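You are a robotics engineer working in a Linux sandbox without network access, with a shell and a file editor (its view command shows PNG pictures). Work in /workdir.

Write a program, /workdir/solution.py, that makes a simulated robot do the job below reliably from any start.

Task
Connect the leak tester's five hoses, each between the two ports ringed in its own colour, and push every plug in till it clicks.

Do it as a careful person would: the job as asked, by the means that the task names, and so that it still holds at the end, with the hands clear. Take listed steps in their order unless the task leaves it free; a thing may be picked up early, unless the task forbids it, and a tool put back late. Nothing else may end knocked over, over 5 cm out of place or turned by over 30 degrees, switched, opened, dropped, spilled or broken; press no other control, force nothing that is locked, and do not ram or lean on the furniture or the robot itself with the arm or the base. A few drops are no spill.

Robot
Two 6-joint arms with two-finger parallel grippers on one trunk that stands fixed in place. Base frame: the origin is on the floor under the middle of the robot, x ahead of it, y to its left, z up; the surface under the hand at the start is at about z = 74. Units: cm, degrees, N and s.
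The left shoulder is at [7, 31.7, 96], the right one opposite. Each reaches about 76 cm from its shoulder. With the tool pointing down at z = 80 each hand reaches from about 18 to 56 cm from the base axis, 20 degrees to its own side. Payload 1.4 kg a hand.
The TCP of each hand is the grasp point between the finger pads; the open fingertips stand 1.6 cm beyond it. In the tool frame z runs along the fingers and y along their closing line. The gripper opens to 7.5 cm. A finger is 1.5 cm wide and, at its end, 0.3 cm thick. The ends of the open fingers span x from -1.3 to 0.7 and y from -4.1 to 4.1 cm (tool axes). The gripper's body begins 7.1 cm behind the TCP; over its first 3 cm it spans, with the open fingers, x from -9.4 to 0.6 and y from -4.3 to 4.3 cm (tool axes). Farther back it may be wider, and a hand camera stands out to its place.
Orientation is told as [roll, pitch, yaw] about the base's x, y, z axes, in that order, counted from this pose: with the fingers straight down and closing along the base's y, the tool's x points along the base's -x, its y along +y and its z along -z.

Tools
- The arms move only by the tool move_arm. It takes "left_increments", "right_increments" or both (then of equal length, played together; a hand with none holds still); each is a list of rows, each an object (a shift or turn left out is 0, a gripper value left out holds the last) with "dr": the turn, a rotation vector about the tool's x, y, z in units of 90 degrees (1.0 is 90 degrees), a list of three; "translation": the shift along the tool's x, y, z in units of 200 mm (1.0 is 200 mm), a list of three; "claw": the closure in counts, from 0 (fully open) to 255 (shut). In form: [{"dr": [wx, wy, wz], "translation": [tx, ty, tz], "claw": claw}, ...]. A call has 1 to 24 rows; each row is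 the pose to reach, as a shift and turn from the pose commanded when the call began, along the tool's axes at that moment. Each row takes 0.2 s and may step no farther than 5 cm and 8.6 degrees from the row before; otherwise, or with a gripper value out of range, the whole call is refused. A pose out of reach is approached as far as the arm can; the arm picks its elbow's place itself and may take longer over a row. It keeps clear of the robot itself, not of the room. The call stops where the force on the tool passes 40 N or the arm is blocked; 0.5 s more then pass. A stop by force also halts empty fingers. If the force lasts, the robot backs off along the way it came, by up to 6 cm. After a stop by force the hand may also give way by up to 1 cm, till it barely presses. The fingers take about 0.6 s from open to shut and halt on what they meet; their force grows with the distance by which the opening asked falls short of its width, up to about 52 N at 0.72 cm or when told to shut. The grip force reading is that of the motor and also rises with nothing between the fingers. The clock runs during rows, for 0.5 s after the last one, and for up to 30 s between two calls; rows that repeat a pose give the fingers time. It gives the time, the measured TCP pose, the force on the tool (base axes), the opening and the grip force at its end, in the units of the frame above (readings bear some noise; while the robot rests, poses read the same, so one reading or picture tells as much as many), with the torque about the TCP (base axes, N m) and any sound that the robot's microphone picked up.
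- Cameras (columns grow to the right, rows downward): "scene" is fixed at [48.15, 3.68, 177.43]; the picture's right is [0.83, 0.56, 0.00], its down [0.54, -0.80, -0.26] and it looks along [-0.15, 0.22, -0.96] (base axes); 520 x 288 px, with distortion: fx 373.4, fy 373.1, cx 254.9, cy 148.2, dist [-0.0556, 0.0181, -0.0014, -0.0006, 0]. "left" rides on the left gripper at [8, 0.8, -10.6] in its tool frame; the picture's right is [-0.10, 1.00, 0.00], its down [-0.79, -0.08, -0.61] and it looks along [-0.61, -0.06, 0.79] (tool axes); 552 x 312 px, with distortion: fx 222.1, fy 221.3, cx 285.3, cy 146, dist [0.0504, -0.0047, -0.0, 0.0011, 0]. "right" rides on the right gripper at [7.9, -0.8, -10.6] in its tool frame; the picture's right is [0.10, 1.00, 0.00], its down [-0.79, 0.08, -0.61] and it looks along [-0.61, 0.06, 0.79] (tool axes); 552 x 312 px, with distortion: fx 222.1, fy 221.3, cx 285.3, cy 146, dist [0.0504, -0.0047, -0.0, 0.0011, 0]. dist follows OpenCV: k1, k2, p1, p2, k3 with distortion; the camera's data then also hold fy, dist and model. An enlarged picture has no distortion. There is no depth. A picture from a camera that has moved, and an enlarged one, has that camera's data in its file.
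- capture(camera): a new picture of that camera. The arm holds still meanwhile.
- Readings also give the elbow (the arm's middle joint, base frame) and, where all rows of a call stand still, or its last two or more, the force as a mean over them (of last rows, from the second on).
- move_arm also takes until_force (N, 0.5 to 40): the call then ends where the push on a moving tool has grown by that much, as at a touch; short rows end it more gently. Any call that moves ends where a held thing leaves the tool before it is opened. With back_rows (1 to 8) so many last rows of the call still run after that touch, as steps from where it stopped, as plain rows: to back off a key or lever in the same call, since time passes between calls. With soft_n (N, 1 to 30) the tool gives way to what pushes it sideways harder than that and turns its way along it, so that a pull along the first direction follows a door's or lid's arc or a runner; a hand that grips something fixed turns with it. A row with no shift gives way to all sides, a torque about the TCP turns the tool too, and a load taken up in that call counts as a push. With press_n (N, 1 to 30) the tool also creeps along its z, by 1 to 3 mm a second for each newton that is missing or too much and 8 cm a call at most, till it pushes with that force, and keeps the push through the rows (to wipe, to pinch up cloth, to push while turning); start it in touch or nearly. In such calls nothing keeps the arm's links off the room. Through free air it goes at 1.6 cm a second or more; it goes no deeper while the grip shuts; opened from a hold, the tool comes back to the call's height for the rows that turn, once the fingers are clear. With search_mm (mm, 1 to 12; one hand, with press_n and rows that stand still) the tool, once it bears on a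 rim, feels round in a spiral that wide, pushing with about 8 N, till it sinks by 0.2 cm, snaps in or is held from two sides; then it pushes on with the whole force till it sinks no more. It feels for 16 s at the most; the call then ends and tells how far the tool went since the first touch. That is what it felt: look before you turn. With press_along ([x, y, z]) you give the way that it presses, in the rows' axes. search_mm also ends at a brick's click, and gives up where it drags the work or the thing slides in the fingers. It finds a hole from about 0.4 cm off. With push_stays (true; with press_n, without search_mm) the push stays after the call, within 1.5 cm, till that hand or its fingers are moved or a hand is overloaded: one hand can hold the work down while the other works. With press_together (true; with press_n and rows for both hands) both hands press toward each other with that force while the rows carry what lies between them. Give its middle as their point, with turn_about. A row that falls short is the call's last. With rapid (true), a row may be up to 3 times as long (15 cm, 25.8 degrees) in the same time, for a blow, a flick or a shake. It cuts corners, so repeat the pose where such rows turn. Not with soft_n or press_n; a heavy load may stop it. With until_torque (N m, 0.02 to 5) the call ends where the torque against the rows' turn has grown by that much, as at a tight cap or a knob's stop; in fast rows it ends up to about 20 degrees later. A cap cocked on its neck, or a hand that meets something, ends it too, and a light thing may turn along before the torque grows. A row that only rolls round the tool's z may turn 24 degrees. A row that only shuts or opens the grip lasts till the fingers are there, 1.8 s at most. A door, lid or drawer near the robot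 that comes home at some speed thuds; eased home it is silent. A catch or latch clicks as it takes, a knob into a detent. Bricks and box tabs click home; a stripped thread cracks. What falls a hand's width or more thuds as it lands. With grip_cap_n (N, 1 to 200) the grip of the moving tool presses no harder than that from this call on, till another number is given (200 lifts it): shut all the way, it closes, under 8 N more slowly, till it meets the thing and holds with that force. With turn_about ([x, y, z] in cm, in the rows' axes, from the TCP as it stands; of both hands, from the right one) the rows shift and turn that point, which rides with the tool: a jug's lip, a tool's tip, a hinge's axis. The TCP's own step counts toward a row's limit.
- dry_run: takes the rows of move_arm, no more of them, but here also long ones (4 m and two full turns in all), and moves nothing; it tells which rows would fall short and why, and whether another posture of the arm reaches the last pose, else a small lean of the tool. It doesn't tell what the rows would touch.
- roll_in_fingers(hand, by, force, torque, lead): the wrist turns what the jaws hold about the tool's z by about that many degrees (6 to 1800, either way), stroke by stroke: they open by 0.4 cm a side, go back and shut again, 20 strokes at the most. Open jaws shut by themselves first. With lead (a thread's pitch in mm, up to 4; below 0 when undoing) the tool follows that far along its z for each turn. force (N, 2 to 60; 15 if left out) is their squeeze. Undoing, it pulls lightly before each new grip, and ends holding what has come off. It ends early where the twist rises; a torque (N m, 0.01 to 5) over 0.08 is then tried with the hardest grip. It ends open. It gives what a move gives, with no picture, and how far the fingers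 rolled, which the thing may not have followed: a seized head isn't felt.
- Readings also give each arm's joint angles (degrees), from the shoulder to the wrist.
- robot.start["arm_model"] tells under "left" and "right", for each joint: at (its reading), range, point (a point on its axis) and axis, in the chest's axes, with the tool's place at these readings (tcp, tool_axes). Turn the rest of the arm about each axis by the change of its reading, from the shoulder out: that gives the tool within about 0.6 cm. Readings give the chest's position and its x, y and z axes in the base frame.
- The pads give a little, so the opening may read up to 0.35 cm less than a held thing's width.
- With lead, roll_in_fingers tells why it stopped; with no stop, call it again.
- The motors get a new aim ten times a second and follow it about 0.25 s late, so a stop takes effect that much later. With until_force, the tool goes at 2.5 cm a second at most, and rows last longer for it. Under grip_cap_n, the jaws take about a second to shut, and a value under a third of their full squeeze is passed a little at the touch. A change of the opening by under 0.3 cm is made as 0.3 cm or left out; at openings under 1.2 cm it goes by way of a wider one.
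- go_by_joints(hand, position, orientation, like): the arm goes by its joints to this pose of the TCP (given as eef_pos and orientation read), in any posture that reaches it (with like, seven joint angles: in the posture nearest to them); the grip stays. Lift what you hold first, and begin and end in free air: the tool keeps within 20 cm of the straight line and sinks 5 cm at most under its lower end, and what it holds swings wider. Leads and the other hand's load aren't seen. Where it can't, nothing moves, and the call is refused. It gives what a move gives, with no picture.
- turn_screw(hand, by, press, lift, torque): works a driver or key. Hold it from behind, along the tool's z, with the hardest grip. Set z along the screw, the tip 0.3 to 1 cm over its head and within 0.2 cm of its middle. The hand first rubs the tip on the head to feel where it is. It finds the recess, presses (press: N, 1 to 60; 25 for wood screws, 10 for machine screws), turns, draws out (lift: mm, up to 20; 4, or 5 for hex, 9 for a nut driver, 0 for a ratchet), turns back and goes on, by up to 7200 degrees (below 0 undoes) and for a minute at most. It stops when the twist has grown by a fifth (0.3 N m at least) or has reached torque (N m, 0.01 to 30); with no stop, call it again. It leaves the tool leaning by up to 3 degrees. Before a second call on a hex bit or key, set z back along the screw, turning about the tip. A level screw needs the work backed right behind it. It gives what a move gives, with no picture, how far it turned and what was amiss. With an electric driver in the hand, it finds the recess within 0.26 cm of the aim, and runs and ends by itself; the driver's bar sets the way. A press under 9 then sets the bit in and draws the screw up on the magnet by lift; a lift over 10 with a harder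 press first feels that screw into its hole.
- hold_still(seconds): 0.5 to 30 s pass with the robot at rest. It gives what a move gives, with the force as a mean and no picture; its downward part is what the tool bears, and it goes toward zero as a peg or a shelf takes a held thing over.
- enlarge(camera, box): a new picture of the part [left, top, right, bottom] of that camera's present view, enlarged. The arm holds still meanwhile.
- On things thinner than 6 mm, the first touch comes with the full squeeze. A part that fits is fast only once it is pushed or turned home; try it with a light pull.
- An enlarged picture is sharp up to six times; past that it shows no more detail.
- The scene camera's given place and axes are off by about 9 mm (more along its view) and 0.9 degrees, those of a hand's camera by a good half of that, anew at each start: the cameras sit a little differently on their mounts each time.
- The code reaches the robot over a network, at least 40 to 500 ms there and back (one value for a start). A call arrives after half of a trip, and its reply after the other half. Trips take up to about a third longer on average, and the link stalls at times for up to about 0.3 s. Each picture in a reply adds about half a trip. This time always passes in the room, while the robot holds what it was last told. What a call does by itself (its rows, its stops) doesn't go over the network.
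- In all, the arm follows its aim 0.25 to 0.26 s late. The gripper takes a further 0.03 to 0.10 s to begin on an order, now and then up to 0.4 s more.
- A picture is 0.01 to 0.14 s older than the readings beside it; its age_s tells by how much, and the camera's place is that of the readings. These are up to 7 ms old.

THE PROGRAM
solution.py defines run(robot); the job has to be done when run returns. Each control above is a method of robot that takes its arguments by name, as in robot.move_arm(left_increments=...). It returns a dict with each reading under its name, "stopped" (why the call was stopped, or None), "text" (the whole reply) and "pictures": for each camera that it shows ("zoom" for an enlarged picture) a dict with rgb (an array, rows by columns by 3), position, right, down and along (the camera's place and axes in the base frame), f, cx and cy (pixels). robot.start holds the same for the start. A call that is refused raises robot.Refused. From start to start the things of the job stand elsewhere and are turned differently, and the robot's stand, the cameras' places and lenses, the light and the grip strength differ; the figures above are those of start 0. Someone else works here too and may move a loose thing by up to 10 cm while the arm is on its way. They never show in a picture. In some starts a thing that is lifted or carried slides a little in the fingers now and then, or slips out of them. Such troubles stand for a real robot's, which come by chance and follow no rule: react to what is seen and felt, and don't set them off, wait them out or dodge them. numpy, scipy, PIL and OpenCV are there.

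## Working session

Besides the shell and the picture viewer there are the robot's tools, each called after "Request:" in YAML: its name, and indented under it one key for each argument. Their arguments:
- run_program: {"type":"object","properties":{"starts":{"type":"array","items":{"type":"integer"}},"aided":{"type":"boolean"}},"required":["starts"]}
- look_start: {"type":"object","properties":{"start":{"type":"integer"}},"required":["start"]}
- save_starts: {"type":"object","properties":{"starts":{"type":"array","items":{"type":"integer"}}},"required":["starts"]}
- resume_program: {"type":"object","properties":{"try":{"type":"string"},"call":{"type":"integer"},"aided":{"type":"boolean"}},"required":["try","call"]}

Start 0 reads:
clock: 0.0
left_eef_pos: [15.73, 54.3, 102.22]
left_orientation: [0.6, 0.3, 0.1]
left_ft_force: [-0.2, 0.1, 0.2]
left_wrist_torque: [0.01, 0.0, 0.01]
left_opening: 7.5
left_gripper_force: 0.0
left_joint angles: [-59.5, 2.2, 0.0, 92.7, 84.6, 90.5, -59.4]
left_elbow: [7.5, 32.59, 122.4]
right_eef_pos: [26.85, 4.4, 97.29]
right_orientation: [0.8, 0.0, 0.2]
right_ft_force: [-0.6, 0.6, 0.1]
right_wrist_torque: [-0.04, 0.0, -0.04]
right_opening: 7.5
right_gripper_force: 0.0
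right_joint angles: [53.5, 36.0, 0.0, 58.6, 84.7, 89.5, 53.3]
right_elbow: [16.41, -15.9, 117.3]
chest position: [0.0, -0.0, 96.01]
chest axes: [[1.0, 0.0, 0.0], [0.0, 1.0, 0.0], [0.0, 0.0, 1.0]]
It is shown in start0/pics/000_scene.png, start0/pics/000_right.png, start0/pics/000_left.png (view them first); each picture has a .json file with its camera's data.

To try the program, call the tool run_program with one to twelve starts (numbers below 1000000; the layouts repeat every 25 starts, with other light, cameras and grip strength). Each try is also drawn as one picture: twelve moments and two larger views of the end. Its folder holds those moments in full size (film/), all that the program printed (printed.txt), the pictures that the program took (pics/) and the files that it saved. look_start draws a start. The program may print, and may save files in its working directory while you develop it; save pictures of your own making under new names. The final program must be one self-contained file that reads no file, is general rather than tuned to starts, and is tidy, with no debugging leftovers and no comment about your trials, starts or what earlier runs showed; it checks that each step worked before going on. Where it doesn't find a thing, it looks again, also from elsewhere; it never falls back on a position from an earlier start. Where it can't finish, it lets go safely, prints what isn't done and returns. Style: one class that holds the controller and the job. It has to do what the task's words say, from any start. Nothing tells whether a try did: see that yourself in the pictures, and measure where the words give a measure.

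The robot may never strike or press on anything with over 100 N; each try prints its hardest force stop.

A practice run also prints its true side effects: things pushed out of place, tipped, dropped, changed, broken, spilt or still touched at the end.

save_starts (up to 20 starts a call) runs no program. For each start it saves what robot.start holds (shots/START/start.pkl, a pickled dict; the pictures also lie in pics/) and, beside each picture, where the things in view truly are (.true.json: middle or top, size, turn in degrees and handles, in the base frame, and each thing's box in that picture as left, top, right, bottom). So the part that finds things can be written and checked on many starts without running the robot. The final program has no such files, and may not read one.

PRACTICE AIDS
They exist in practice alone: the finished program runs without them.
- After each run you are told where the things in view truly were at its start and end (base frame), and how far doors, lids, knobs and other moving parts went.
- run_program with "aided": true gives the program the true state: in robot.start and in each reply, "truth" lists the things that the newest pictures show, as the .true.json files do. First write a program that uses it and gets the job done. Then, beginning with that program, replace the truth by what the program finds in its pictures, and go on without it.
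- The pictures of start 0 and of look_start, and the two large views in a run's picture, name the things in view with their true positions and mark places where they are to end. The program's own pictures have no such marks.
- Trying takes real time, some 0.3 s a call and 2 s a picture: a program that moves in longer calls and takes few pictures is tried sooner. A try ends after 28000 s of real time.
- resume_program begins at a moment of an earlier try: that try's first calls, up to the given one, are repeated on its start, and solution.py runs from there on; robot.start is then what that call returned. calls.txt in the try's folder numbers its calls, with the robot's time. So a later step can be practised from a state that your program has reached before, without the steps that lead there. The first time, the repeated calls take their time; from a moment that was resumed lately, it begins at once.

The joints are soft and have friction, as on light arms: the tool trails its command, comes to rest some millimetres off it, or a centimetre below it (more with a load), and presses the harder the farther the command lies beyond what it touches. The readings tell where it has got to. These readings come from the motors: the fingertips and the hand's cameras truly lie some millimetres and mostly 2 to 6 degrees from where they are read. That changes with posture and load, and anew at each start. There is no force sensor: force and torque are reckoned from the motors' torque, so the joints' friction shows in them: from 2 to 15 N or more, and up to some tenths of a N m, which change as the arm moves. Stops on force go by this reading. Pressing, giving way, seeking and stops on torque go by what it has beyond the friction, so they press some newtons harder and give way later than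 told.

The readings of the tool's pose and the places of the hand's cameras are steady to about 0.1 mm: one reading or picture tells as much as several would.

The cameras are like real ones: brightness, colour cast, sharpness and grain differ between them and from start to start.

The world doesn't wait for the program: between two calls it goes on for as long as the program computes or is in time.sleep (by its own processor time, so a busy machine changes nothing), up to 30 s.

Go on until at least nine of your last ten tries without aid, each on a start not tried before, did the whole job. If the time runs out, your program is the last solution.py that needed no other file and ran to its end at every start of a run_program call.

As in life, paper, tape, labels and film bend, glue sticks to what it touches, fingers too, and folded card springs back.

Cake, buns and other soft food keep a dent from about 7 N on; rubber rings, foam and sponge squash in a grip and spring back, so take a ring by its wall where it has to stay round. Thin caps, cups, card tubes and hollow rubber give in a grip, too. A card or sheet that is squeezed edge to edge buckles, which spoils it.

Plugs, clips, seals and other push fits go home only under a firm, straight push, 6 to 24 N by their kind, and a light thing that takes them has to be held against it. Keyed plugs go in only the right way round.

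```bash
cd /workdir; ls -laR . | head -50; cat start0/pics/*.json; nproc; free -g; python3 -V
```

```text
.:
total 16
drwxr-xr-x  4 agent agent 4096 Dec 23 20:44 .
drwxr-xr-x 22 root  root  4096 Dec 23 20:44 ..
drwxr-xr-x  2 agent agent 4096 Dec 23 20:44 pics
drwxr-xr-x  3 agent agent 4096 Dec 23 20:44 start0

./pics:
total 8
drwxr-xr-x 2 agent agent 4096 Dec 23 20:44 .
drwxr-xr-x 4 agent agent 4096 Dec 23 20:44 ..

./start0:
total 12
drwxr-xr-x 3 agent agent 4096 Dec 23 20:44 .
drwxr-xr-x 4 agent agent 4096 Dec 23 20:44 ..
drwxr-xr-x 2 agent agent 4096 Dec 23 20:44 pics

./start0/pics:
total 712
drwxr-xr-x 2 agent agent   4096 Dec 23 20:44 .
drwxr-xr-x 3 agent agent   4096 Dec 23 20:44 ..
-rw-r--r-- 1 agent agent    269 Jan  1  1970 000_left.json
-rw-r--r-- 1 agent agent 240775 Jan  1  1970 000_left.png
-rw-r--r-- 1 agent agent    268 Jan  1  1970 000_right.json
-rw-r--r-- 1 agent agent 226331 Jan  1  1970 000_right.png
-rw-r--r-- 1 agent agent    273 Jan  1  1970 000_scene.json
-rw-r--r-- 1 agent agent 235824 Jan  1  1970 000_scene.png
{"position": [7.78, 55.0, 112.9], "right": [0.0955, 0.9954, 0.0094], "down": [0.7905, -0.0815, 0.6071], "along": [0.605, -0.0506, -0.7946], "f": 222.1, "cx": 285.3, "cy": 146.0, "fy": 221.3, "dist": [0.0504, -0.0047, -0.0, 0.0011, 0], "model": "radial", "age_s": 0.028}{"position": [18.9, 3.46, 107.97], "right": [-0.1016, 0.9948, 0.0137], "down": [0.7876, 0.0721, 0.612], "along": [0.6078, 0.073, -0.7908], "f": 222.1, "cx": 285.3, "cy": 146.0, "fy": 221.3, "dist": [0.0504, -0.0047, -0.0, 0.0011, 0], "model": "radial", "age_s": 0.036}{"position": [48.15, 3.68, 177.43], "right": [0.8277, 0.5612, 0.0], "down": [0.5413, -0.7983, -0.264], "along": [-0.1482, 0.2185, -0.9645], "f": 373.4, "cx": 254.9, "cy": 148.2, "fy": 373.1, "dist": [-0.0556,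 0.0181, -0.0014, -0.0006, 0], "model": "radial", "age_s": 0.068}2
               total        used        free      shared  buff/cache   available
Mem:               3           0           3           0           0           3
Swap:              0           0           0
Python 3.13.15
```

View /workdir/start0/pics/000_scene.png

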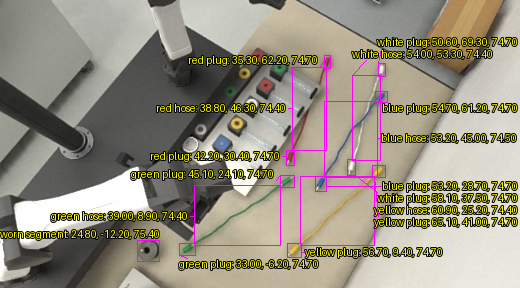

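View /workdir/start0/pics/000_right.png

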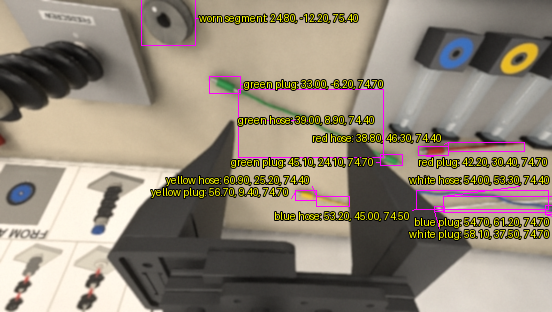

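View /workdir/start0/pics/000_left.png

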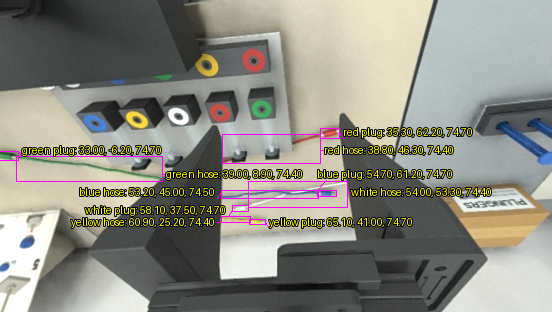

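Request:
save_starts:
  starts: [0,1,2,3,4,5,6,7,8,9,10,11,12,13,14,15,16,17,18,19]

```text
shots/0: start.pkl, pics/000_scene.true.json, pics/000_right.true.json, pics/000_left.true.json
shots/1: start.pkl, pics/000_scene.true.json, pics/000_right.true.json, pics/000_left.true.json
shots/2: start.pkl, pics/000_scene.true.json, pics/000_right.true.json, pics/000_left.true.json
shots/3: start.pkl, pics/000_scene.true.json, pics/000_right.true.json, pics/000_left.true.json
shots/4: start.pkl, pics/000_scene.true.json, pics/000_right.true.json, pics/000_left.true.json
shots/5: start.pkl, pics/000_scene.true.json, pics/000_right.true.json, pics/000_left.true.json
shots/6: start.pkl, pics/000_scene.true.json, pics/000_right.true.json, pics/000_left.true.json
shots/7: start.pkl, pics/000_scene.true.json, pics/000_right.true.json, pics/000_left.true.json
shots/8: start.pkl, pics/000_scene.true.json, pics/000_right.true.json, pics/000_left.true.json
shots/9: start.pkl, pics/000_scene.true.json, pics/000_right.true.json, pics/000_left.true.json
shots/10: start.pkl, pics/000_scene.true.json, pics/000_right.true.json, pics/000_left.true.json
shots/11: start.pkl, pics/000_scene.true.json, pics/000_right.true.json, pics/000_left.true.json
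shots/12: start.pkl, pics/000_scene.true.json, pics/000_right.true.json, pics/000_left.true.json
shots/13: start.pkl, pics/000_scene.true.json, pics/000_right.true.json, pics/000_left.true.json
shots/14: start.pkl, pics/000_scene.true.json, pics/000_right.true.json, pics/000_left.true.json
shots/15: start.pkl, pics/000_scene.true.json, pics/000_right.true.json, pics/000_left.true.json
shots/16: start.pkl, pics/000_scene.true.json, pics/000_right.true.json, pics/000_left.true.json
shots/17: start.pkl, pics/000_scene.true.json, pics/000_right.true.json, pics/000_left.true.json
shots/18: start.pkl, pics/000_scene.true.json, pics/000_right.true.json, pics/000_left.true.json
shots/19: start.pkl, pics/000_scene.true.json, pics/000_right.true.json, pics/000_left.true.json
```

Request:
look_start:
  start: 1

```text
clock: 0.0
left_eef_pos: [15.86, 54.83, 101.81]
left_orientation: [0.2, 0.1, 0.3]
left_ft_force: [-0.4, 0.1, 0.6]
left_wrist_torque: [0.0, 0.01, 0.01]
left_opening: 7.49
left_gripper_force: 0.0
left_joint angles: [-60.0, 3.5, 0.0, 92.3, 84.1, 90.2, -59.7]
left_elbow: [7.81, 33.09, 122.31]
right_eef_pos: [27.29, 1.78, 97.0]
right_orientation: [0.0, -0.4, 0.2]
right_ft_force: [0.1, 0.4, -0.6]
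right_wrist_torque: [-0.02, -0.01, -0.01]
right_opening: 7.49
right_gripper_force: 0.1
right_joint angles: [51.2, 31.2, 0.0, 66.8, 81.7, 90.3, 51.0]
right_elbow: [15.8, -17.78, 118.59]
chest position: [0.01, 0.01, 95.99]
chest axes: [[1.0, 0.0, 0.0], [0.0, 1.0, 0.0], [0.0, 0.0, 1.0]]
pictures: runs/002_start1/pics/000_scene.png, runs/002_start1/pics/000_right.png, runs/002_start1/pics/000_left.png
```

```bash
cd /workdir; cat shots/0/pics/000_scene.true.json; echo; python3 -c "
import pickle,pprint
d=pickle.load(open('shots/0/start.pkl','rb'))
for k,v in d.items():
    if k=='pictures':
        for c,p in v.items(): print(c,{a:(b if a!='rgb' else b.shape) for a,b in p.items()})
    else: print(k,repr(v))
"; ls shots/0/pics; pip list 2>/dev/null
```

```text
{"time_s": 0.0, "things": [{"name": "blue hose", "centre": [53.2, 45.0, 74.5], "corners": [[54.3, 59.0, 74.7], [53.1, 31.0, 74.7], [53.1, 31.0, 74.7], [54.3, 59.0, 74.7]], "top_z": 74.8, "box": [324, 101, 377, 177]}, {"name": "blue plug", "centre": [54.7, 61.2, 74.7], "size": [1.4, 1.4, 4.6], "yaw": -11.0, "tilt": 90, "foot_top_z": [73.7, 75.7], "box": [375, 91, 387, 102]}, {"name": "blue plug", "centre": [53.2, 28.7, 74.7], "size": [1.4, 1.4, 4.6], "yaw": -177.0, "tilt": 90, "foot_top_z": [73.7, 75.7], "box": [315, 176, 326, 191]}, {"name": "red hose", "centre": [38.8, 46.3, 74.4], "corners": [[35.8, 60.0, 74.7], [35.8, 60.0, 74.7], [41.7, 32.6, 74.7], [41.7, 32.6, 74.7]], "top_z": 74.7, "box": [292, 67, 326, 150]}, {"name": "red plug", "centre": [35.3, 62.2, 74.7], "size": [1.4, 1.4, 4.6], "yaw": 34.0, "tilt": 91, "foot_top_z": [74.0, 75.5], "box": [324, 55, 330, 68]}, {"name": "red plug", "centre": [42.2, 30.4, 74.7], "size": [1.4, 1.4, 4.6], "yaw": -169.0, "tilt": 90, "foot_top_z": [74.0, 75.4], "box": [286, 150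, 294, 165]}, {"name": "white hose", "centre": [54.0, 53.3, 74.4], "corners": [[51.0, 67.0, 74.7], [51.0, 67.0, 74.7], [57.5, 39.8, 74.7], [57.5, 39.8, 74.7]], "top_z": 74.7, "box": [352, 75, 380, 160]}, {"name": "white plug", "centre": [50.6, 69.3, 74.7], "size": [1.4, 1.4, 4.6], "yaw": -170.0, "tilt": 90, "foot_top_z": [73.9, 75.5], "box": [378, 63, 385, 76]}, {"name": "white plug", "centre": [58.1, 37.5, 74.7], "size": [1.4, 1.4, 4.6], "yaw": 13.0, "tilt": 90, "foot_top_z": [73.9, 75.5], "box": [347, 159, 355, 175]}, {"name": "green hose", "centre": [39.0, 8.9, 74.4], "corners": [[44.2, 21.9, 74.7], [33.8, -4.1, 74.7], [33.8, -4.1, 74.7], [44.2, 21.9, 74.7]], "top_z": 74.7, "box": [194, 185, 280, 245]}, {"name": "green plug", "centre": [45.1, 24.1, 74.7], "size": [1.4, 1.4, 4.6], "yaw": -21.0, "tilt": 90, "foot_top_z": [74.0, 75.4], "box": [280, 175, 294, 187]}, {"name": "green plug", "centre": [33.0, -6.2, 74.7], "size": [1.4, 1.4, 4.6], "yaw": -18.0, "tilt": 90, "foot_top_z": [74.0, 75.4], "box": [179, 243, 195, 255]}, {"name": "yellow hose", "centre": [60.9, 25.2, 74.4], "corners": [[64.5, 38.7, 74.7], [57.3, 11.7, 74.7], [57.3, 11.7, 74.7], [64.5, 38.7, 74.7]], "top_z": 74.7, "box": [300, 176, 374, 245]}, {"name": "yellow plug", "centre": [65.1, 41.0, 74.7], "size": [1.4, 1.4, 4.6], "yaw": -15.0, "tilt": 90, "foot_top_z": [74.0, 75.4], "box": [372, 165, 385, 177]}, {"name": "yellow plug", "centre": [56.7, 9.4, 74.7], "size": [1.4, 1.4, 4.6], "yaw": 165.0, "tilt": 90, "foot_top_z": [74.0, 75.4], "box": [287, 243, 301, 257]}, {"name": "worn segment", "centre": [24.8, -12.2, 75.4], "size": [5.4, 5.4, 2.8], "yaw": -55.0, "tilt": 0, "foot_top_z": [74.0, 76.8], "box": [137, 240, 159, 261]}]}
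stopped None
text 'clock: 0.0\nleft_eef_pos: [15.73, 54.3, 102.22]\nleft_orientation: [0.6, 0.3, 0.1]\nleft_ft_force: [-0.2, 0.1, 0.2]\nleft_wrist_torque: [0.01, 0.0, 0.01]\nleft_opening: 7.5\nleft_gripper_force: 0.0\nleft_joint angles: [-59.5, 2.2, 0.0, 92.7, 84.6, 90.5, -59.4]\nleft_elbow: [7.5, 32.59, 122.4]\nright_eef_pos: [26.85, 4.4, 97.29]\nright_orientation: [0.8, 0.0, 0.2]\nright_ft_force: [-0.6, 0.6, 0.1]\nright_wrist_torque: [-0.04, 0.0, -0.04]\nright_opening: 7.5\nright_gripper_force: 0.0\nright_joint angles: [53.5, 36.0, 0.0, 58.6, 84.7, 89.5, 53.3]\nright_elbow: [16.41, -15.9, 117.3]\nchest position: [0.0, -0.0, 96.01]\nchest axes: [[1.0, 0.0, 0.0], [0.0, 1.0, 0.0], [0.0, 0.0, 1.0]]'
clock 0.0
left_eef_pos [15.73, 54.3, 102.22]
left_orientation [0.6, 0.3, 0.1]
left_ft_force [-0.2, 0.1, 0.2]
left_wrist_torque [0.01, 0.0, 0.01]
left_opening 7.5
left_gripper_force 0.0
left_joint angles [-59.5, 2.2, 0.0, 92.7, 84.6, 90.5, -59.4]
left_elbow [7.5, 32.59, 122.4]
right_eef_pos [26.85, 4.4, 97.29]
right_orientation [0.8, 0.0, 0.2]
right_ft_force [-0.6, 0.6, 0.1]
right_wrist_torque [-0.04, 0.0, -0.04]
right_opening 7.5
right_gripper_force 0.0
right_joint angles [53.5, 36.0, 0.0, 58.6, 84.7, 89.5, 53.3]
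right_elbow [16.41, -15.9, 117.3]
chest position [0.0, -0.0, 96.01]
chest axes [[1.0, 0.0, 0.0], [0.0, 1.0, 0.0], [0.0, 0.0, 1.0]]
scene {'position': array([ 48.15,   3.68, 177.43]), 'right': array([0.8277, 0.5612, 0.    ]), 'down': array([ 0.5413, -0.7983, -0.264 ]), 'along': array([-0.1482,  0.2185, -0.9645]), 'f': 373.4, 'cx': 254.9, 'cy': 148.2, 'fy': 373.1, 'dist': array([-0.0556,  0.0181, -0.0014, -0.0006,  0.    ]), 'model': 'radial', 'age_s': 0.068, 'rgb': (288, 520, 3)}
right {'position': array([ 18.9 ,   3.46, 107.97]), 'right': array([-0.1016,  0.9948,  0.0137]), 'down': array([0.7876, 0.0721, 0.612 ]), 'along': array([ 0.6078,  0.073 , -0.7908]), 'f': 222.1, 'cx': 285.3, 'cy': 146.0, 'fy': 221.3, 'dist': array([ 0.0504, -0.0047, -0.    ,  0.0011,  0.    ]), 'model': 'radial', 'age_s': 0.036, 'rgb': (312, 552, 3)}
left {'position': array([  7.78,  55.  , 112.9 ]), 'right': array([0.0955, 0.9954, 0.0094]), 'down': array([ 0.7905, -0.0815,  0.6071]), 'along': array([ 0.605 , -0.0506, -0.7946]), 'f': 222.1, 'cx': 285.3, 'cy': 146.0, 'fy': 221.3, 'dist': array([ 0.0504, -0.0047, -0.    ,  0.0011,  0.    ]), 'model': 'radial', 'age_s': 0.028, 'rgb': (312, 552, 3)}
arm_model {'left': {'at': [-59.5, 2.25, 0.0, 92.73, 84.63, 90.54, -59.4], 'range': [[-148.0, 173.0], [-88.0, 118.0], [0.0, 0.0], [2.0, 175.0], [-88.0, 88.0], [2.0, 178.0], [-118.0, 118.0]], 'point': [[6.0, 30.0, -4.09], [7.02, 31.72, 0.0], [7.02, 31.72, 0.0], [7.54, 32.61, 26.38], [20.2, 54.09, 30.23], [22.22, 57.54, 22.86], [20.2, 54.17, 19.3]], 'axis': [[0.0, 0.0, -1.0], [-0.8616, 0.5076, 0.0], [0.0, 0.0, 0.0], [-0.8616, 0.5076, 0.0], [-0.8616, 0.5076, 0.0], [0.5076, 0.8616, 0.0068], [0.0046, -0.0106, 0.9999]], 'slides': [False, False, False, False, False, False, False], 'tcp': [15.74, 54.3, 6.22], 'tool_axes':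 [[-1.0, -0.0018, 0.0046], [-0.0018, 0.9999, 0.0106], [-0.0046, 0.0106, -0.9999]]}, 'right': {'at': [53.52, 36.04, 0.0, 58.65, 84.68, 89.48, 53.31], 'range': [[-148.0, 173.0], [-88.0, 118.0], [0.0, 0.0], [2.0, 175.0], [-88.0, 88.0], [2.0, 178.0], [-118.0, 118.0]], 'point': [[6.0, -30.0, -4.09], [7.19, -28.39, 0.0], [7.19, -28.39, 0.0], [16.42, -15.9, 21.35], [31.23, 4.13, 25.32], [33.63, 7.37, 17.97], [31.28, 4.24, 14.4]], 'axis': [[0.0, 0.0, 1.0], [-0.8041, 0.5945, 0.0], [0.0, 0.0, 0.0], [-0.8041, 0.5945, 0.0], [-0.8041, 0.5945, 0.0], [-0.5945, -0.804, -0.011], [-0.0007, 0.0143, -0.9999]], 'slides': [False, False, False, False, False, False, False], 'tcp': [26.87, 4.41, 1.3], 'tool_axes': [[-1.0, -0.0039, 0.0007], [-0.0038, 0.9999, 0.0143], [-0.0007, 0.0143, -0.9999]]}}
000_left.json
000_left.png
000_left.true.json
000_right.json
000_right.png
000_right.true.json
000_scene.json
000_scene.png
000_scene.true.json
```

Request:
save_starts:
  starts: [20,21,22,23,24,25,26,27,28,29,30,31,32,33,34,35,36,37,38,39]

```text
shots/20: start.pkl, pics/000_scene.true.json, pics/000_right.true.json, pics/000_left.true.json
shots/21: start.pkl, pics/000_scene.true.json, pics/000_right.true.json, pics/000_left.true.json
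shots/22: start.pkl, pics/000_scene.true.json, pics/000_right.true.json, pics/000_left.true.json
shots/23: start.pkl, pics/000_scene.true.json, pics/000_right.true.json, pics/000_left.true.json
shots/24: start.pkl, pics/000_scene.true.json, pics/000_right.true.json, pics/000_left.true.json
shots/25: start.pkl, pics/000_scene.true.json, pics/000_right.true.json, pics/000_left.true.json
shots/26: start.pkl, pics/000_scene.true.json, pics/000_right.true.json, pics/000_left.true.json
shots/27: start.pkl, pics/000_scene.true.json, pics/000_right.true.json, pics/000_left.true.json
shots/28: start.pkl, pics/000_scene.true.json, pics/000_right.true.json, pics/000_left.true.json
shots/29: start.pkl, pics/000_scene.true.json, pics/000_right.true.json, pics/000_left.true.json
shots/30: start.pkl, pics/000_scene.true.json, pics/000_right.true.json, pics/000_left.true.json
shots/31: start.pkl, pics/000_scene.true.json, pics/000_right.true.json, pics/000_left.true.json
shots/32: start.pkl, pics/000_scene.true.json, pics/000_right.true.json, pics/000_left.true.json
shots/33: start.pkl, pics/000_scene.true.json, pics/000_right.true.json, pics/000_left.true.json
shots/34: start.pkl, pics/000_scene.true.json, pics/000_right.true.json, pics/000_left.true.json
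shots/35: start.pkl, pics/000_scene.true.json, pics/000_right.true.json, pics/000_left.true.json
shots/36: start.pkl, pics/000_scene.true.json, pics/000_right.true.json, pics/000_left.true.json
shots/37: start.pkl, pics/000_scene.true.json, pics/000_right.true.json, pics/000_left.true.json
shots/38: start.pkl, pics/000_scene.true.json, pics/000_right.true.json, pics/000_left.true.json
shots/39: start.pkl, pics/000_scene.true.json, pics/000_right.true.json, pics/000_left.true.json
```

```bash
cd /workdir; mkdir -p tmp; cat > tmp/mont.py <<'E'
import pickle,sys,numpy as np,cv2
def mont(ids,cam,out,cols=3,s=1.25):
    ims=[]
    for i in ids:
        d=pickle.load(open(f'shots/{i}/start.pkl','rb'))
        im=cv2.resize(d['pictures'][cam]['rgb'][:,:,::-1],None,fx=s,fy=s,interpolation=cv2.INTER_CUBIC)
        cv2.putText(im,str(i),(5,25),0,0.9,(255,0,255),2)
        ims.append(im)
    h=max(i.shape[0] for i in ims);w=max(i.shape[1] for i in ims)
    rows=(len(ims)+cols-1)//cols
    M=np.zeros((rows*h,cols*w,3),np.uint8)
    for k,im in enumerate(ims):
        M[k//cols*h:k//cols*h+im.shape[0],k%cols*w:k%cols*w+im.shape[1]]=im
    cv2.imwrite(out,M)
mont(range(0,9),'scene','tmp/a.png')
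mont(range(9,18),'scene','tmp/b.png')
mont(range(18,27),'scene','tmp/c.png')
E
python3 tmp/mont.py; python3 -c "import scipy,cv2,numpy;print(scipy.__version__,cv2.__version__,numpy.__version__)"; python3 -c "import matplotlib" ; python3 -c "import sklearn"; python3 -c "import torch"; which gcc
```

```text
1.16.1 4.12.0 2.3.5Traceback (most recent call last):
  File "<string>", line 1, in <module>
    import matplotlib
ModuleNotFoundError: No module named 'matplotlib'
Traceback (most recent call last):
  File "<string>", line 1, in <module>
    import sklearn
ModuleNotFoundError: No module named 'sklearn'
Traceback (most recent call last):
  File "<string>", line 1, in <module>
    import torch
ModuleNotFoundError: No module named 'torch'
which: no gcc in (/usr/local/sbin:/usr/local/bin:/usr/sbin:/usr/bin:/sbin:/bin)
```

View /workdir/tmp/a.png

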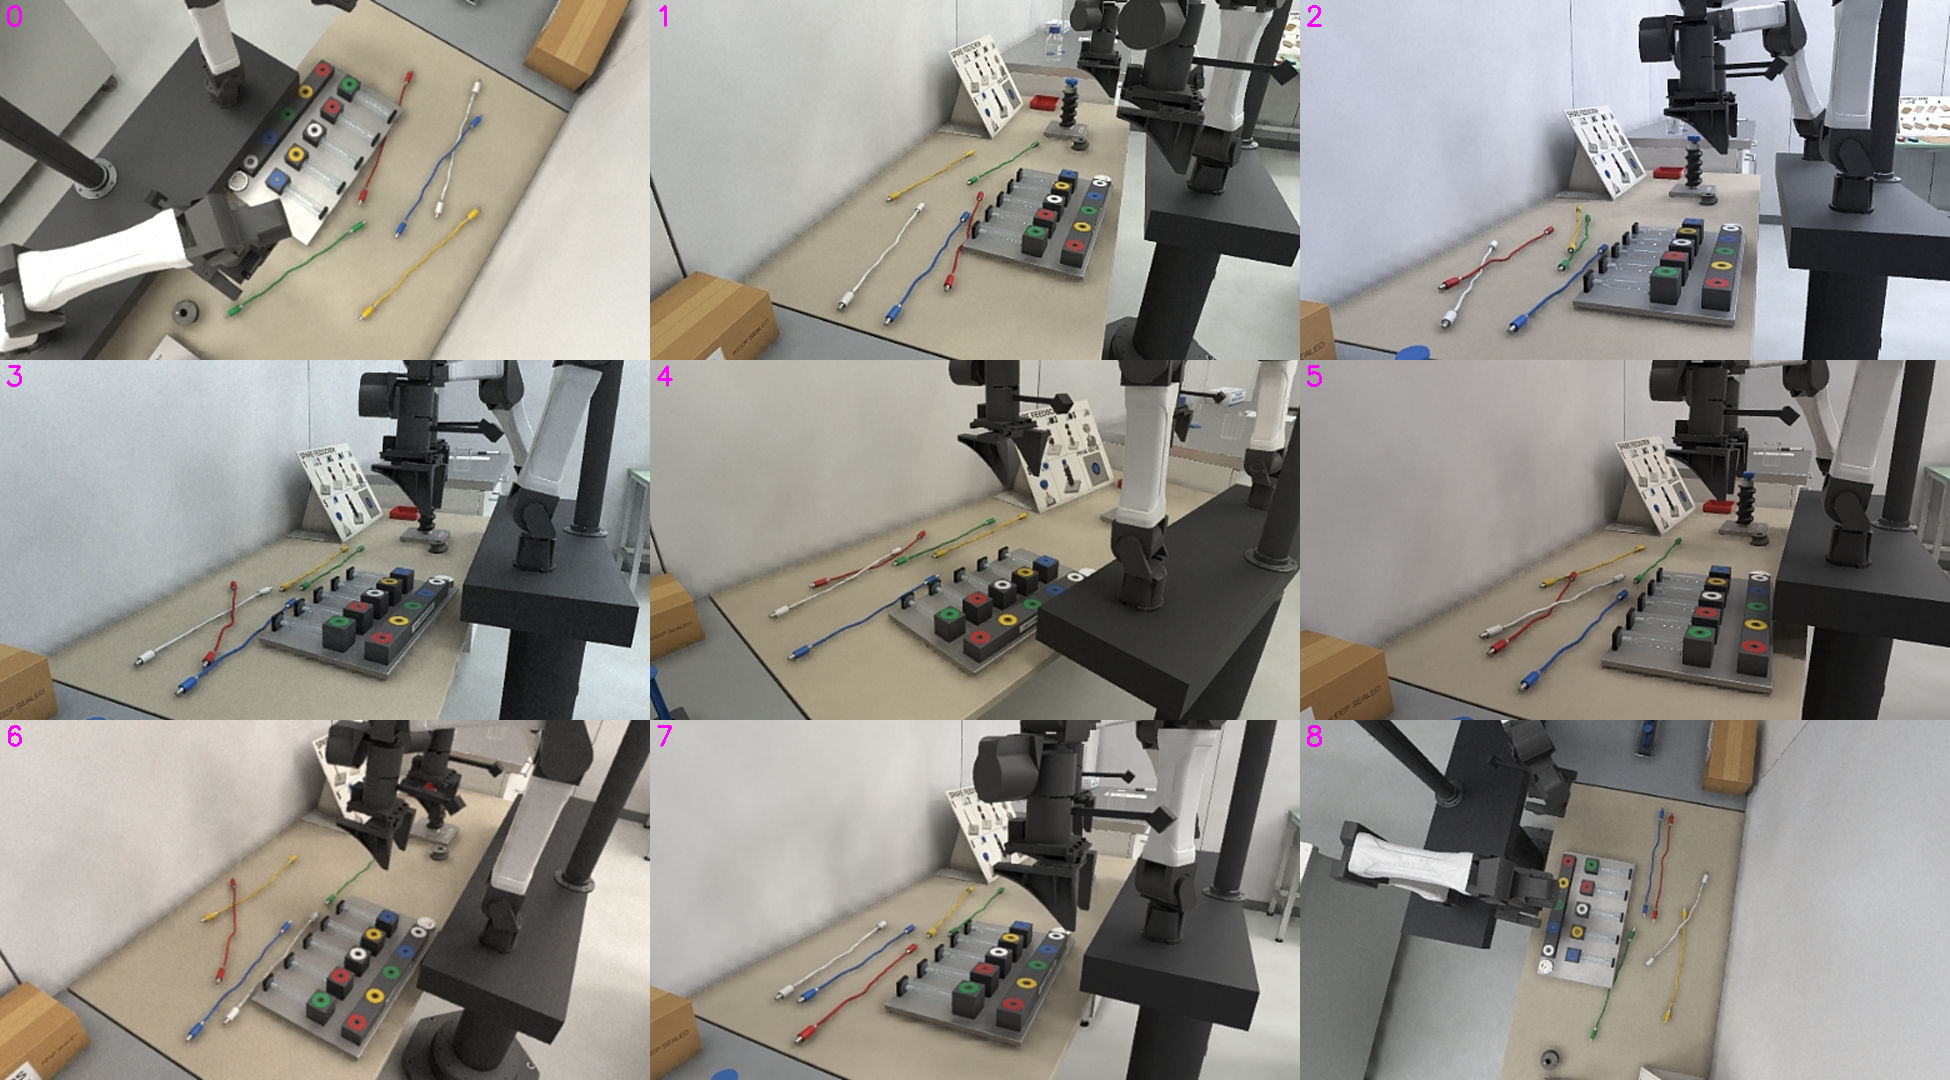

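View /workdir/tmp/b.png

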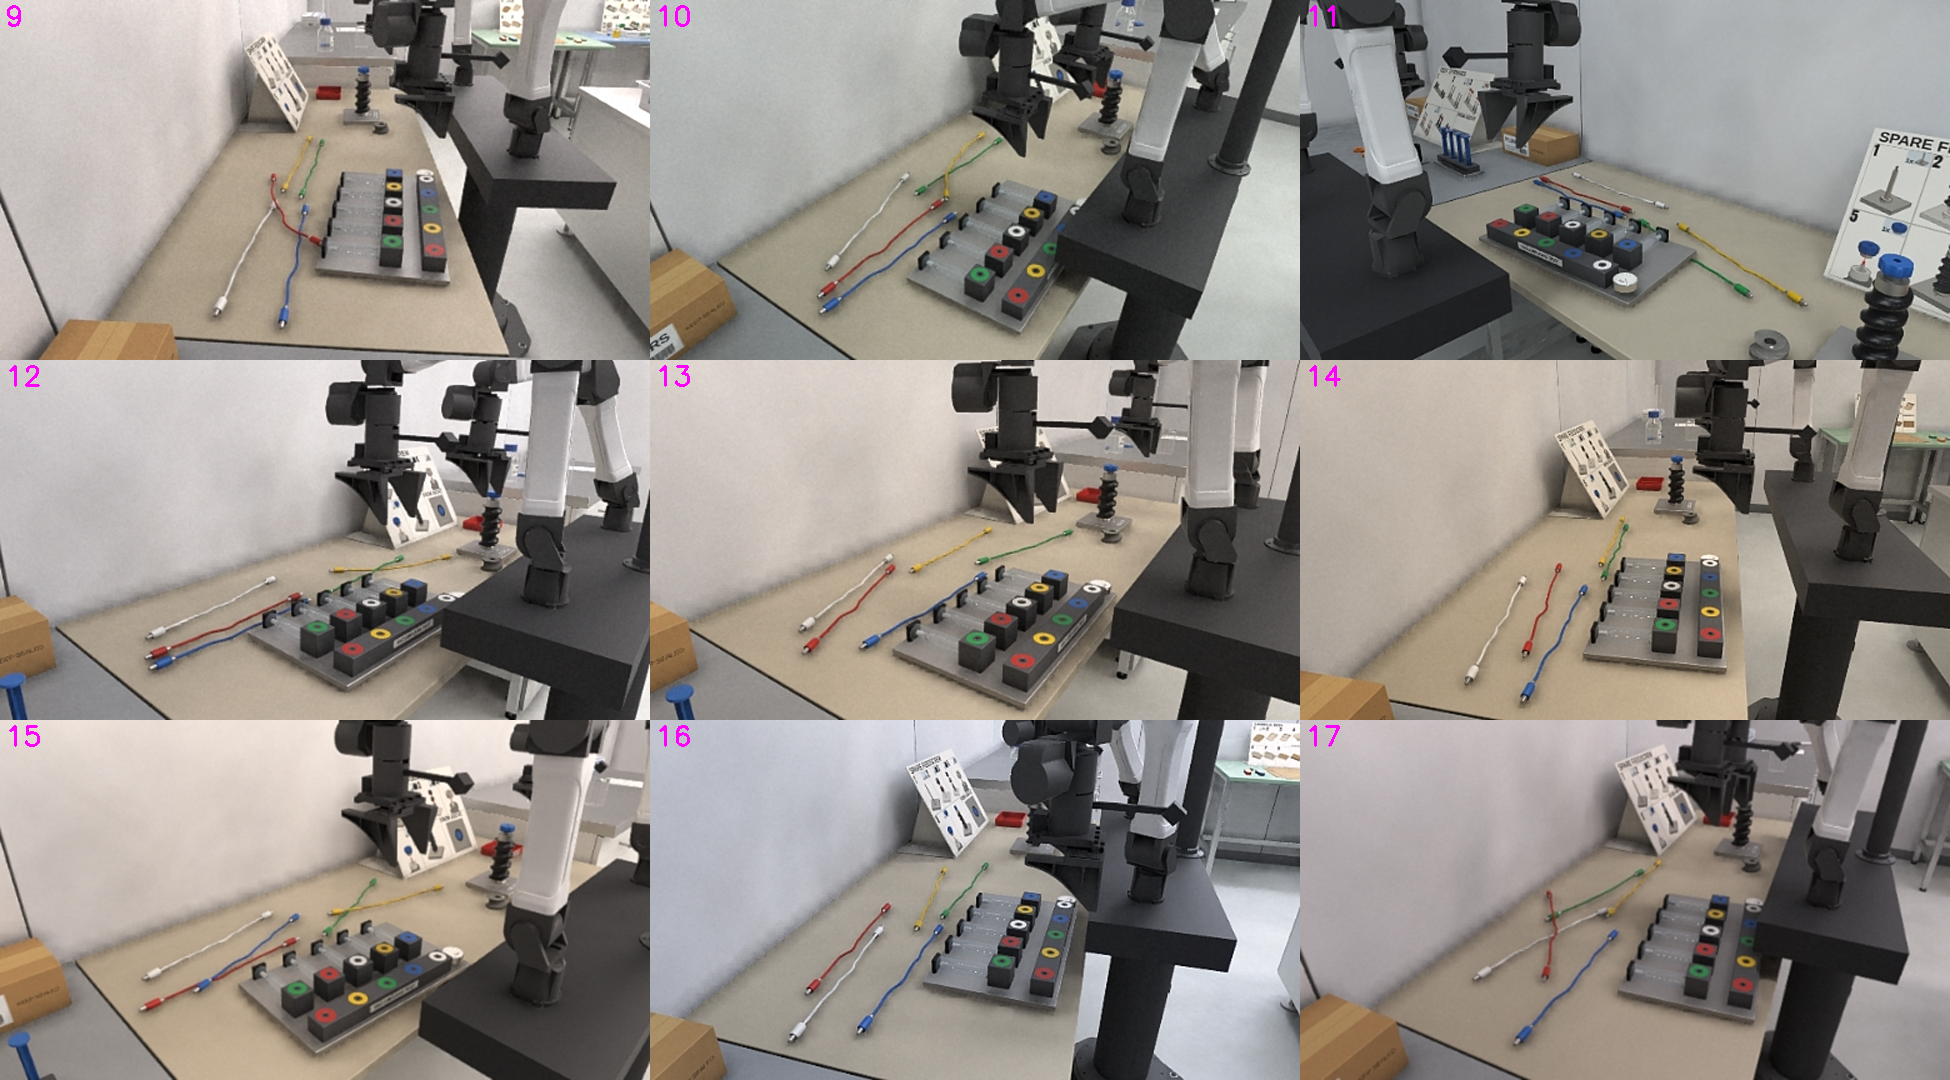

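View /workdir/tmp/c.png

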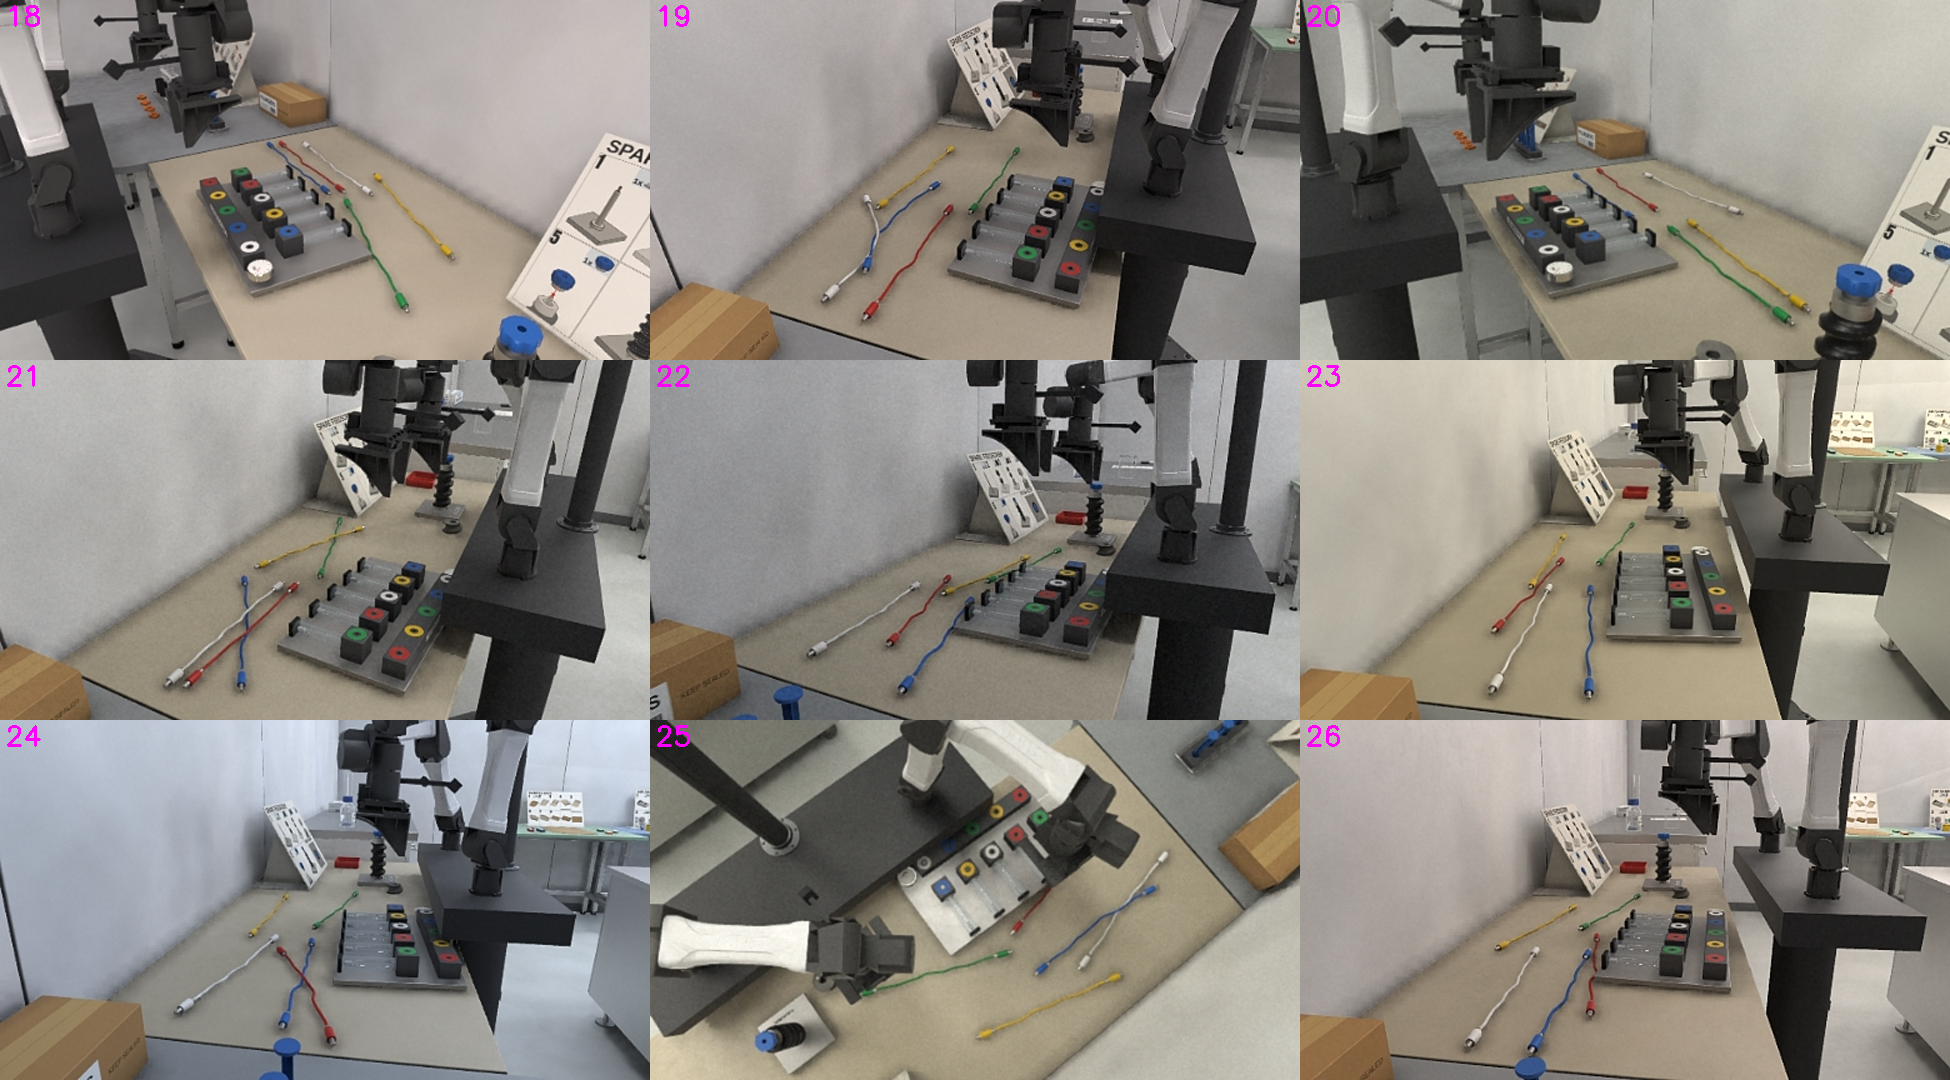

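```bash
cd /workdir; cat > tmp/tr.py <<'E'
import json,pickle,numpy as np
names=set()
for i in range(28):
    T={}
    for cam in ['scene','left','right']:
        for t in json.load(open(f'shots/{i}/pics/000_{cam}.true.json'))['things']:
            names.add(t['name'])
            T[(t['name'],tuple(t['centre']))]=t
    d=pickle.load(open(f'shots/{i}/start.pkl','rb'))
    print(i,'L',d['left_eef_pos'],'R',d['right_eef_pos'],'cam',d['pictures']['scene']['position'], d['pictures']['scene']['f'])
    s=''
    for c in ['red','yellow','green','blue','white']:
        s+=' '+c+':'+' '.join(f"({k[1][0]:.0f},{k[1][1]:.0f},{k[1][2]:.1f})" for k in T if k[0]==c+' plug')
    print('   ',s)
print(names)
E
python3 tmp/tr.py
```

```text
0 L [15.73, 54.3, 102.22] R [26.85, 4.4, 97.29] cam [ 48.15   3.68 177.43] 373.4
     red:(35,62,74.7) (42,30,74.7) yellow:(65,41,74.7) (57,9,74.7) green:(45,24,74.7) (33,-6,74.7) blue:(55,61,74.7) (53,29,74.7) white:(51,69,74.7) (58,38,74.7)
1 L [15.86, 54.83, 101.81] R [27.29, 1.78, 97.0] cam [ 23.12 116.94 124.82] 350.6
     red:(48,62,74.7) (53,30,74.7) yellow:(72,37,74.7) (64,6,74.7) green:(58,22,74.7) (48,-9,74.7) blue:(53,72,74.7) (53,40,74.7) white:(62,72,74.7) (64,40,74.7)
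2 L [27.16, 32.32, 96.99] R [27.24, 0.47, 97.12] cam [ 21.18 113.97 105.76] 373.4
     red:(70,52,74.7) (67,20,74.7) yellow:(57,30,74.7) (68,-0,74.7) green:(55,40,74.7) (62,8,74.7) blue:(52,62,74.7) (51,29,74.7) white:(62,63,74.7) (74,33,74.7)
3 L [23.18, 35.68, 96.91] R [26.96, 4.28, 97.08] cam [  9.61 114.12 111.3 ] 373.4
     red:(52,63,74.7) (66,34,74.7) yellow:(55,30,74.7) (54,-2,74.7) green:(52,28,74.7) (50,-4,74.7) blue:(50,70,74.7) (50,38,74.7) white:(61,67,74.7) (58,34,74.7)
4 L [29.12, 33.8, 102.53] R [31.59, -34.74, 96.63] cam [-20.29  92.07 127.29] 373.4
     red:(65,57,74.7) (69,26,74.7) yellow:(57,29,74.7) (59,-3,74.7) green:(61,39,74.7) (62,6,74.7) blue:(46,71,74.7) (49,38,74.7) white:(60,68,74.7) (66,36,74.7)
5 L [26.22, 32.18, 96.95] R [27.38, 2.16, 97.29] cam [ 11.62 111.05 109.93] 366.6
     red:(55,59,74.7) (59,27,74.7) yellow:(62,33,74.7) (53,2,74.7) green:(45,23,74.7) (46,-9,74.7) blue:(45,65,74.7) (45,32,74.7) white:(59,56,74.7) (49,24,74.7)
6 L [27.48, 33.94, 100.42] R [26.87, 4.87, 97.05] cam [  6.35  97.08 140.79] 343.9
     red:(53,57,74.7) (72,31,74.7) yellow:(67,45,74.7) (65,13,74.7) green:(46,23,74.7) (45,-9,74.7) blue:(48,70,74.7) (50,38,74.7) white:(44,64,74.7) (46,31,74.7)
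7 L [15.76, 53.72, 97.0] R [27.16, 0.68, 97.1] cam [  5.47 108.21 116.87] 373.4
     red:(51,67,74.7) (53,35,74.7) yellow:(54,26,74.7) (59,-6,74.7) green:(49,23,74.7) (51,-9,74.7) blue:(59,59,74.7) (59,26,74.7) white:(63,60,74.7) (66,28,74.7)
8 L [27.38, -0.75, 97.13] R [27.02, -28.64, 99.64] cam [ 54.81 -36.96 179.76] 267.0
     red:(63,9,74.7) (63,-24,74.7) yellow:(73,-21,74.7) (72,-54,74.7) green:(57,-31,74.7) (51,-63,74.7) blue:(60,10,74.7) (60,-22,74.7) white:(77,-9,74.7) (64,-38,74.7)
9 L [28.36, 42.65, 96.99] R [31.62, -34.7, 96.69] cam [ 44.29 119.71 123.14] 341.9
     red:(51,53,75.8) (64,24,74.8) yellow:(60,30,74.7) (57,-3,74.7) green:(56,32,74.7) (53,-0,74.7) blue:(54,72,74.7) (54,39,74.7) white:(65,70,74.7) (62,38,74.7)
10 L [26.86, 34.95, 96.97] R [27.29, 1.98, 97.21] cam [ -4.2  103.04 135.87] 373.4
     red:(48,69,74.7) (48,36,74.7) yellow:(49,32,74.7) (58,2,74.7) green:(55,34,74.7) (53,2,74.7) blue:(45,71,74.7) (43,39,74.7) white:(53,64,74.7) (62,32,74.7)
11 L [30.88, 37.99, 96.81] R [25.61, -29.96, 101.94] cam [-13.98 -94.22 119.91] 373.4
     red:(63,11,74.7) (64,-22,74.7) yellow:(65,-38,74.7) (56,-69,74.7) green:(61,-30,74.7) (52,-61,74.7) blue:(60,10,74.7) (60,-22,74.7) white:(72,7,74.7) (72,-26,74.7)
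12 L [29.22, 36.23, 96.96] R [27.14, 0.92, 97.24] cam [-11.41 102.03 114.52] 373.4
     red:(53,69,74.7) (53,36,74.7) yellow:(57,17,74.7) (42,-12,74.7) green:(50,31,74.7) (51,-2,74.7) blue:(50,70,74.7) (50,38,74.7) white:(60,65,74.7) (64,33,74.7)
13 L [29.88, 40.22, 97.04] R [31.6, -34.74, 96.59] cam [  2.36 102.46 115.71] 373.4
     red:(58,63,74.7) (69,32,74.7) yellow:(64,29,74.7) (66,-4,74.7) green:(55,17,74.7) (46,-15,74.7) blue:(51,57,74.7) (50,24,74.7) white:(64,59,74.7) (74,28,74.7)
14 L [27.34, 34.4, 96.97] R [31.67, -34.71, 96.72] cam [ 32.53 113.15 119.22] 345.2
     red:(62,56,74.7) (68,24,74.7) yellow:(59,19,74.7) (61,-14,74.7) green:(56,26,74.7) (58,-7,74.7) blue:(58,66,74.7) (59,33,74.7) white:(68,64,74.7) (74,32,74.7)
15 L [29.48, 31.14, 101.7] R [31.61, -34.77, 96.54] cam [-13.89  91.35 127.15] 373.4
     red:(56,66,74.7) (57,34,74.7) yellow:(60,16,74.7) (51,-15,74.7) green:(54,25,74.7) (66,-6,74.7) blue:(55,57,74.7) (65,26,74.7) white:(65,62,74.7) (71,30,74.7)
16 L [15.87, 54.68, 96.95] R [26.86, 4.3, 97.12] cam [ 17.01 118.84 123.9 ] 373.4
     red:(61,61,74.7) (62,28,74.7) yellow:(52,35,74.7) (57,2,74.7) green:(48,28,74.7) (47,-5,74.7) blue:(48,68,74.7) (47,35,74.7) white:(57,72,74.7) (59,40,74.7)
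17 L [26.58, 34.33, 101.8] R [27.09, 3.69, 97.27] cam [ 10.33 114.78 125.68] 354.2
     red:(50,60,74.7) (68,33,74.8) yellow:(50,34,74.7) (50,2,74.7) green:(61,42,74.7) (52,10,74.7) blue:(45,75,74.7) (45,42,74.7) white:(61,65,74.7) (52,34,74.7)
18 L [30.74, 38.01, 96.86] R [28.19, -27.47, 96.99] cam [ 15.04 -99.64 123.34] 344.8
     red:(63,9,74.7) (63,-24,74.7) yellow:(75,-23,74.7) (68,-55,74.7) green:(61,-30,74.7) (52,-62,74.7) blue:(60,10,74.7) (60,-22,74.7) white:(69,5,74.7) (68,-28,74.7)
19 L [23.92, 34.84, 96.93] R [27.1, 4.17, 97.27] cam [ 16.1  109.65 126.61] 364.5
     red:(48,66,74.7) (48,34,74.7) yellow:(62,37,74.7) (59,4,74.7) green:(43,32,74.7) (42,-1,74.7) blue:(54,56,74.7) (55,25,74.7) white:(56,65,74.7) (67,36,74.7)
20 L [30.76, 37.95, 96.9] R [18.85, -52.62, 101.15] cam [   8.07 -107.2   113.37] 367.2
     red:(64,10,74.7) (62,-23,74.7) yellow:(64,-34,74.7) (60,-67,74.7) green:(59,-36,74.7) (56,-68,74.7) blue:(55,8,74.7) (55,-25,74.7) white:(74,-0,74.7) (78,-33,74.7)
21 L [28.44, 35.15, 100.79] R [27.03, 3.13, 97.27] cam [  6.39 112.82 124.72] 373.4
     red:(49,69,74.7) (49,36,74.7) yellow:(60,30,74.7) (48,0,74.7) green:(46,28,74.7) (55,-3,74.7) blue:(42,66,74.7) (60,39,74.7) white:(52,70,74.7) (52,38,74.7)
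22 L [30.24, 35.97, 102.03] R [27.34, 0.35, 97.18] cam [  5.97 118.23 108.88] 373.4
     red:(47,60,74.7) (54,28,74.7) yellow:(50,36,74.7) (43,4,74.7) green:(44,24,74.7) (37,-8,74.7) blue:(38,71,74.7) (43,39,74.7) white:(56,68,74.7) (58,36,74.7)
23 L [30.09, 34.17, 99.44] R [27.46, 4.89, 96.83] cam [ 30.61 121.81 115.14] 344.4
     red:(63,56,74.7) (60,24,74.7) yellow:(62,38,74.7) (64,5,74.7) green:(50,23,74.7) (46,-10,74.7) blue:(43,71,74.7) (49,39,74.7) white:(56,72,74.7) (58,39,74.7)
24 L [24.89, 37.44, 96.89] R [27.39, 0.92, 97.18] cam [ 27.92 124.49 110.35] 349.2
     red:(34,73,74.7) (49,44,74.7) yellow:(58,34,74.7) (57,2,74.7) green:(44,26,74.7) (37,-6,74.7) blue:(42,70,74.7) (43,37,74.7) white:(58,69,74.7) (52,37,74.7)
25 L [32.82, 41.55, 97.04] R [27.27, 2.2, 97.21] cam [ 47.57  13.51 179.89] 371.2
     red:(35,62,74.7) (42,30,74.7) yellow:(65,41,74.7) (57,9,74.7) green:(45,24,74.7) (33,-6,74.7) blue:(55,61,74.7) (53,29,74.7) white:(51,69,74.7) (58,38,74.7)
26 L [29.96, 31.37, 99.94] R [27.15, 3.24, 97.02] cam [ 34.74 123.37 108.27] 355.5
     red:(48,62,74.7) (53,30,74.7) yellow:(72,37,74.7) (64,6,74.7) green:(58,22,74.7) (48,-9,74.7) blue:(53,72,74.7) (53,40,74.7) white:(62,72,74.7) (64,40,74.7)
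27 L [24.74, 30.48, 99.51] R [31.55, -34.73, 96.45] cam [-18.82  86.55 124.42] 373.4
     red:(70,52,74.7) (67,20,74.7) yellow:(57,30,74.7) (68,-0,74.7) green:(55,40,74.7) (62,8,74.7) blue:(52,62,74.7) (51,29,74.7) white:(62,63,74.7) (74,33,74.7)
{'yellow plug', 'worn segment', 'plunger', 'white plug', 'white hose', 'red hose', 'hand nut', 'green hose', 'green plug', 'leak tester', 'blue plug', 'blue hose', 'red plug', 'yellow hose'}
```

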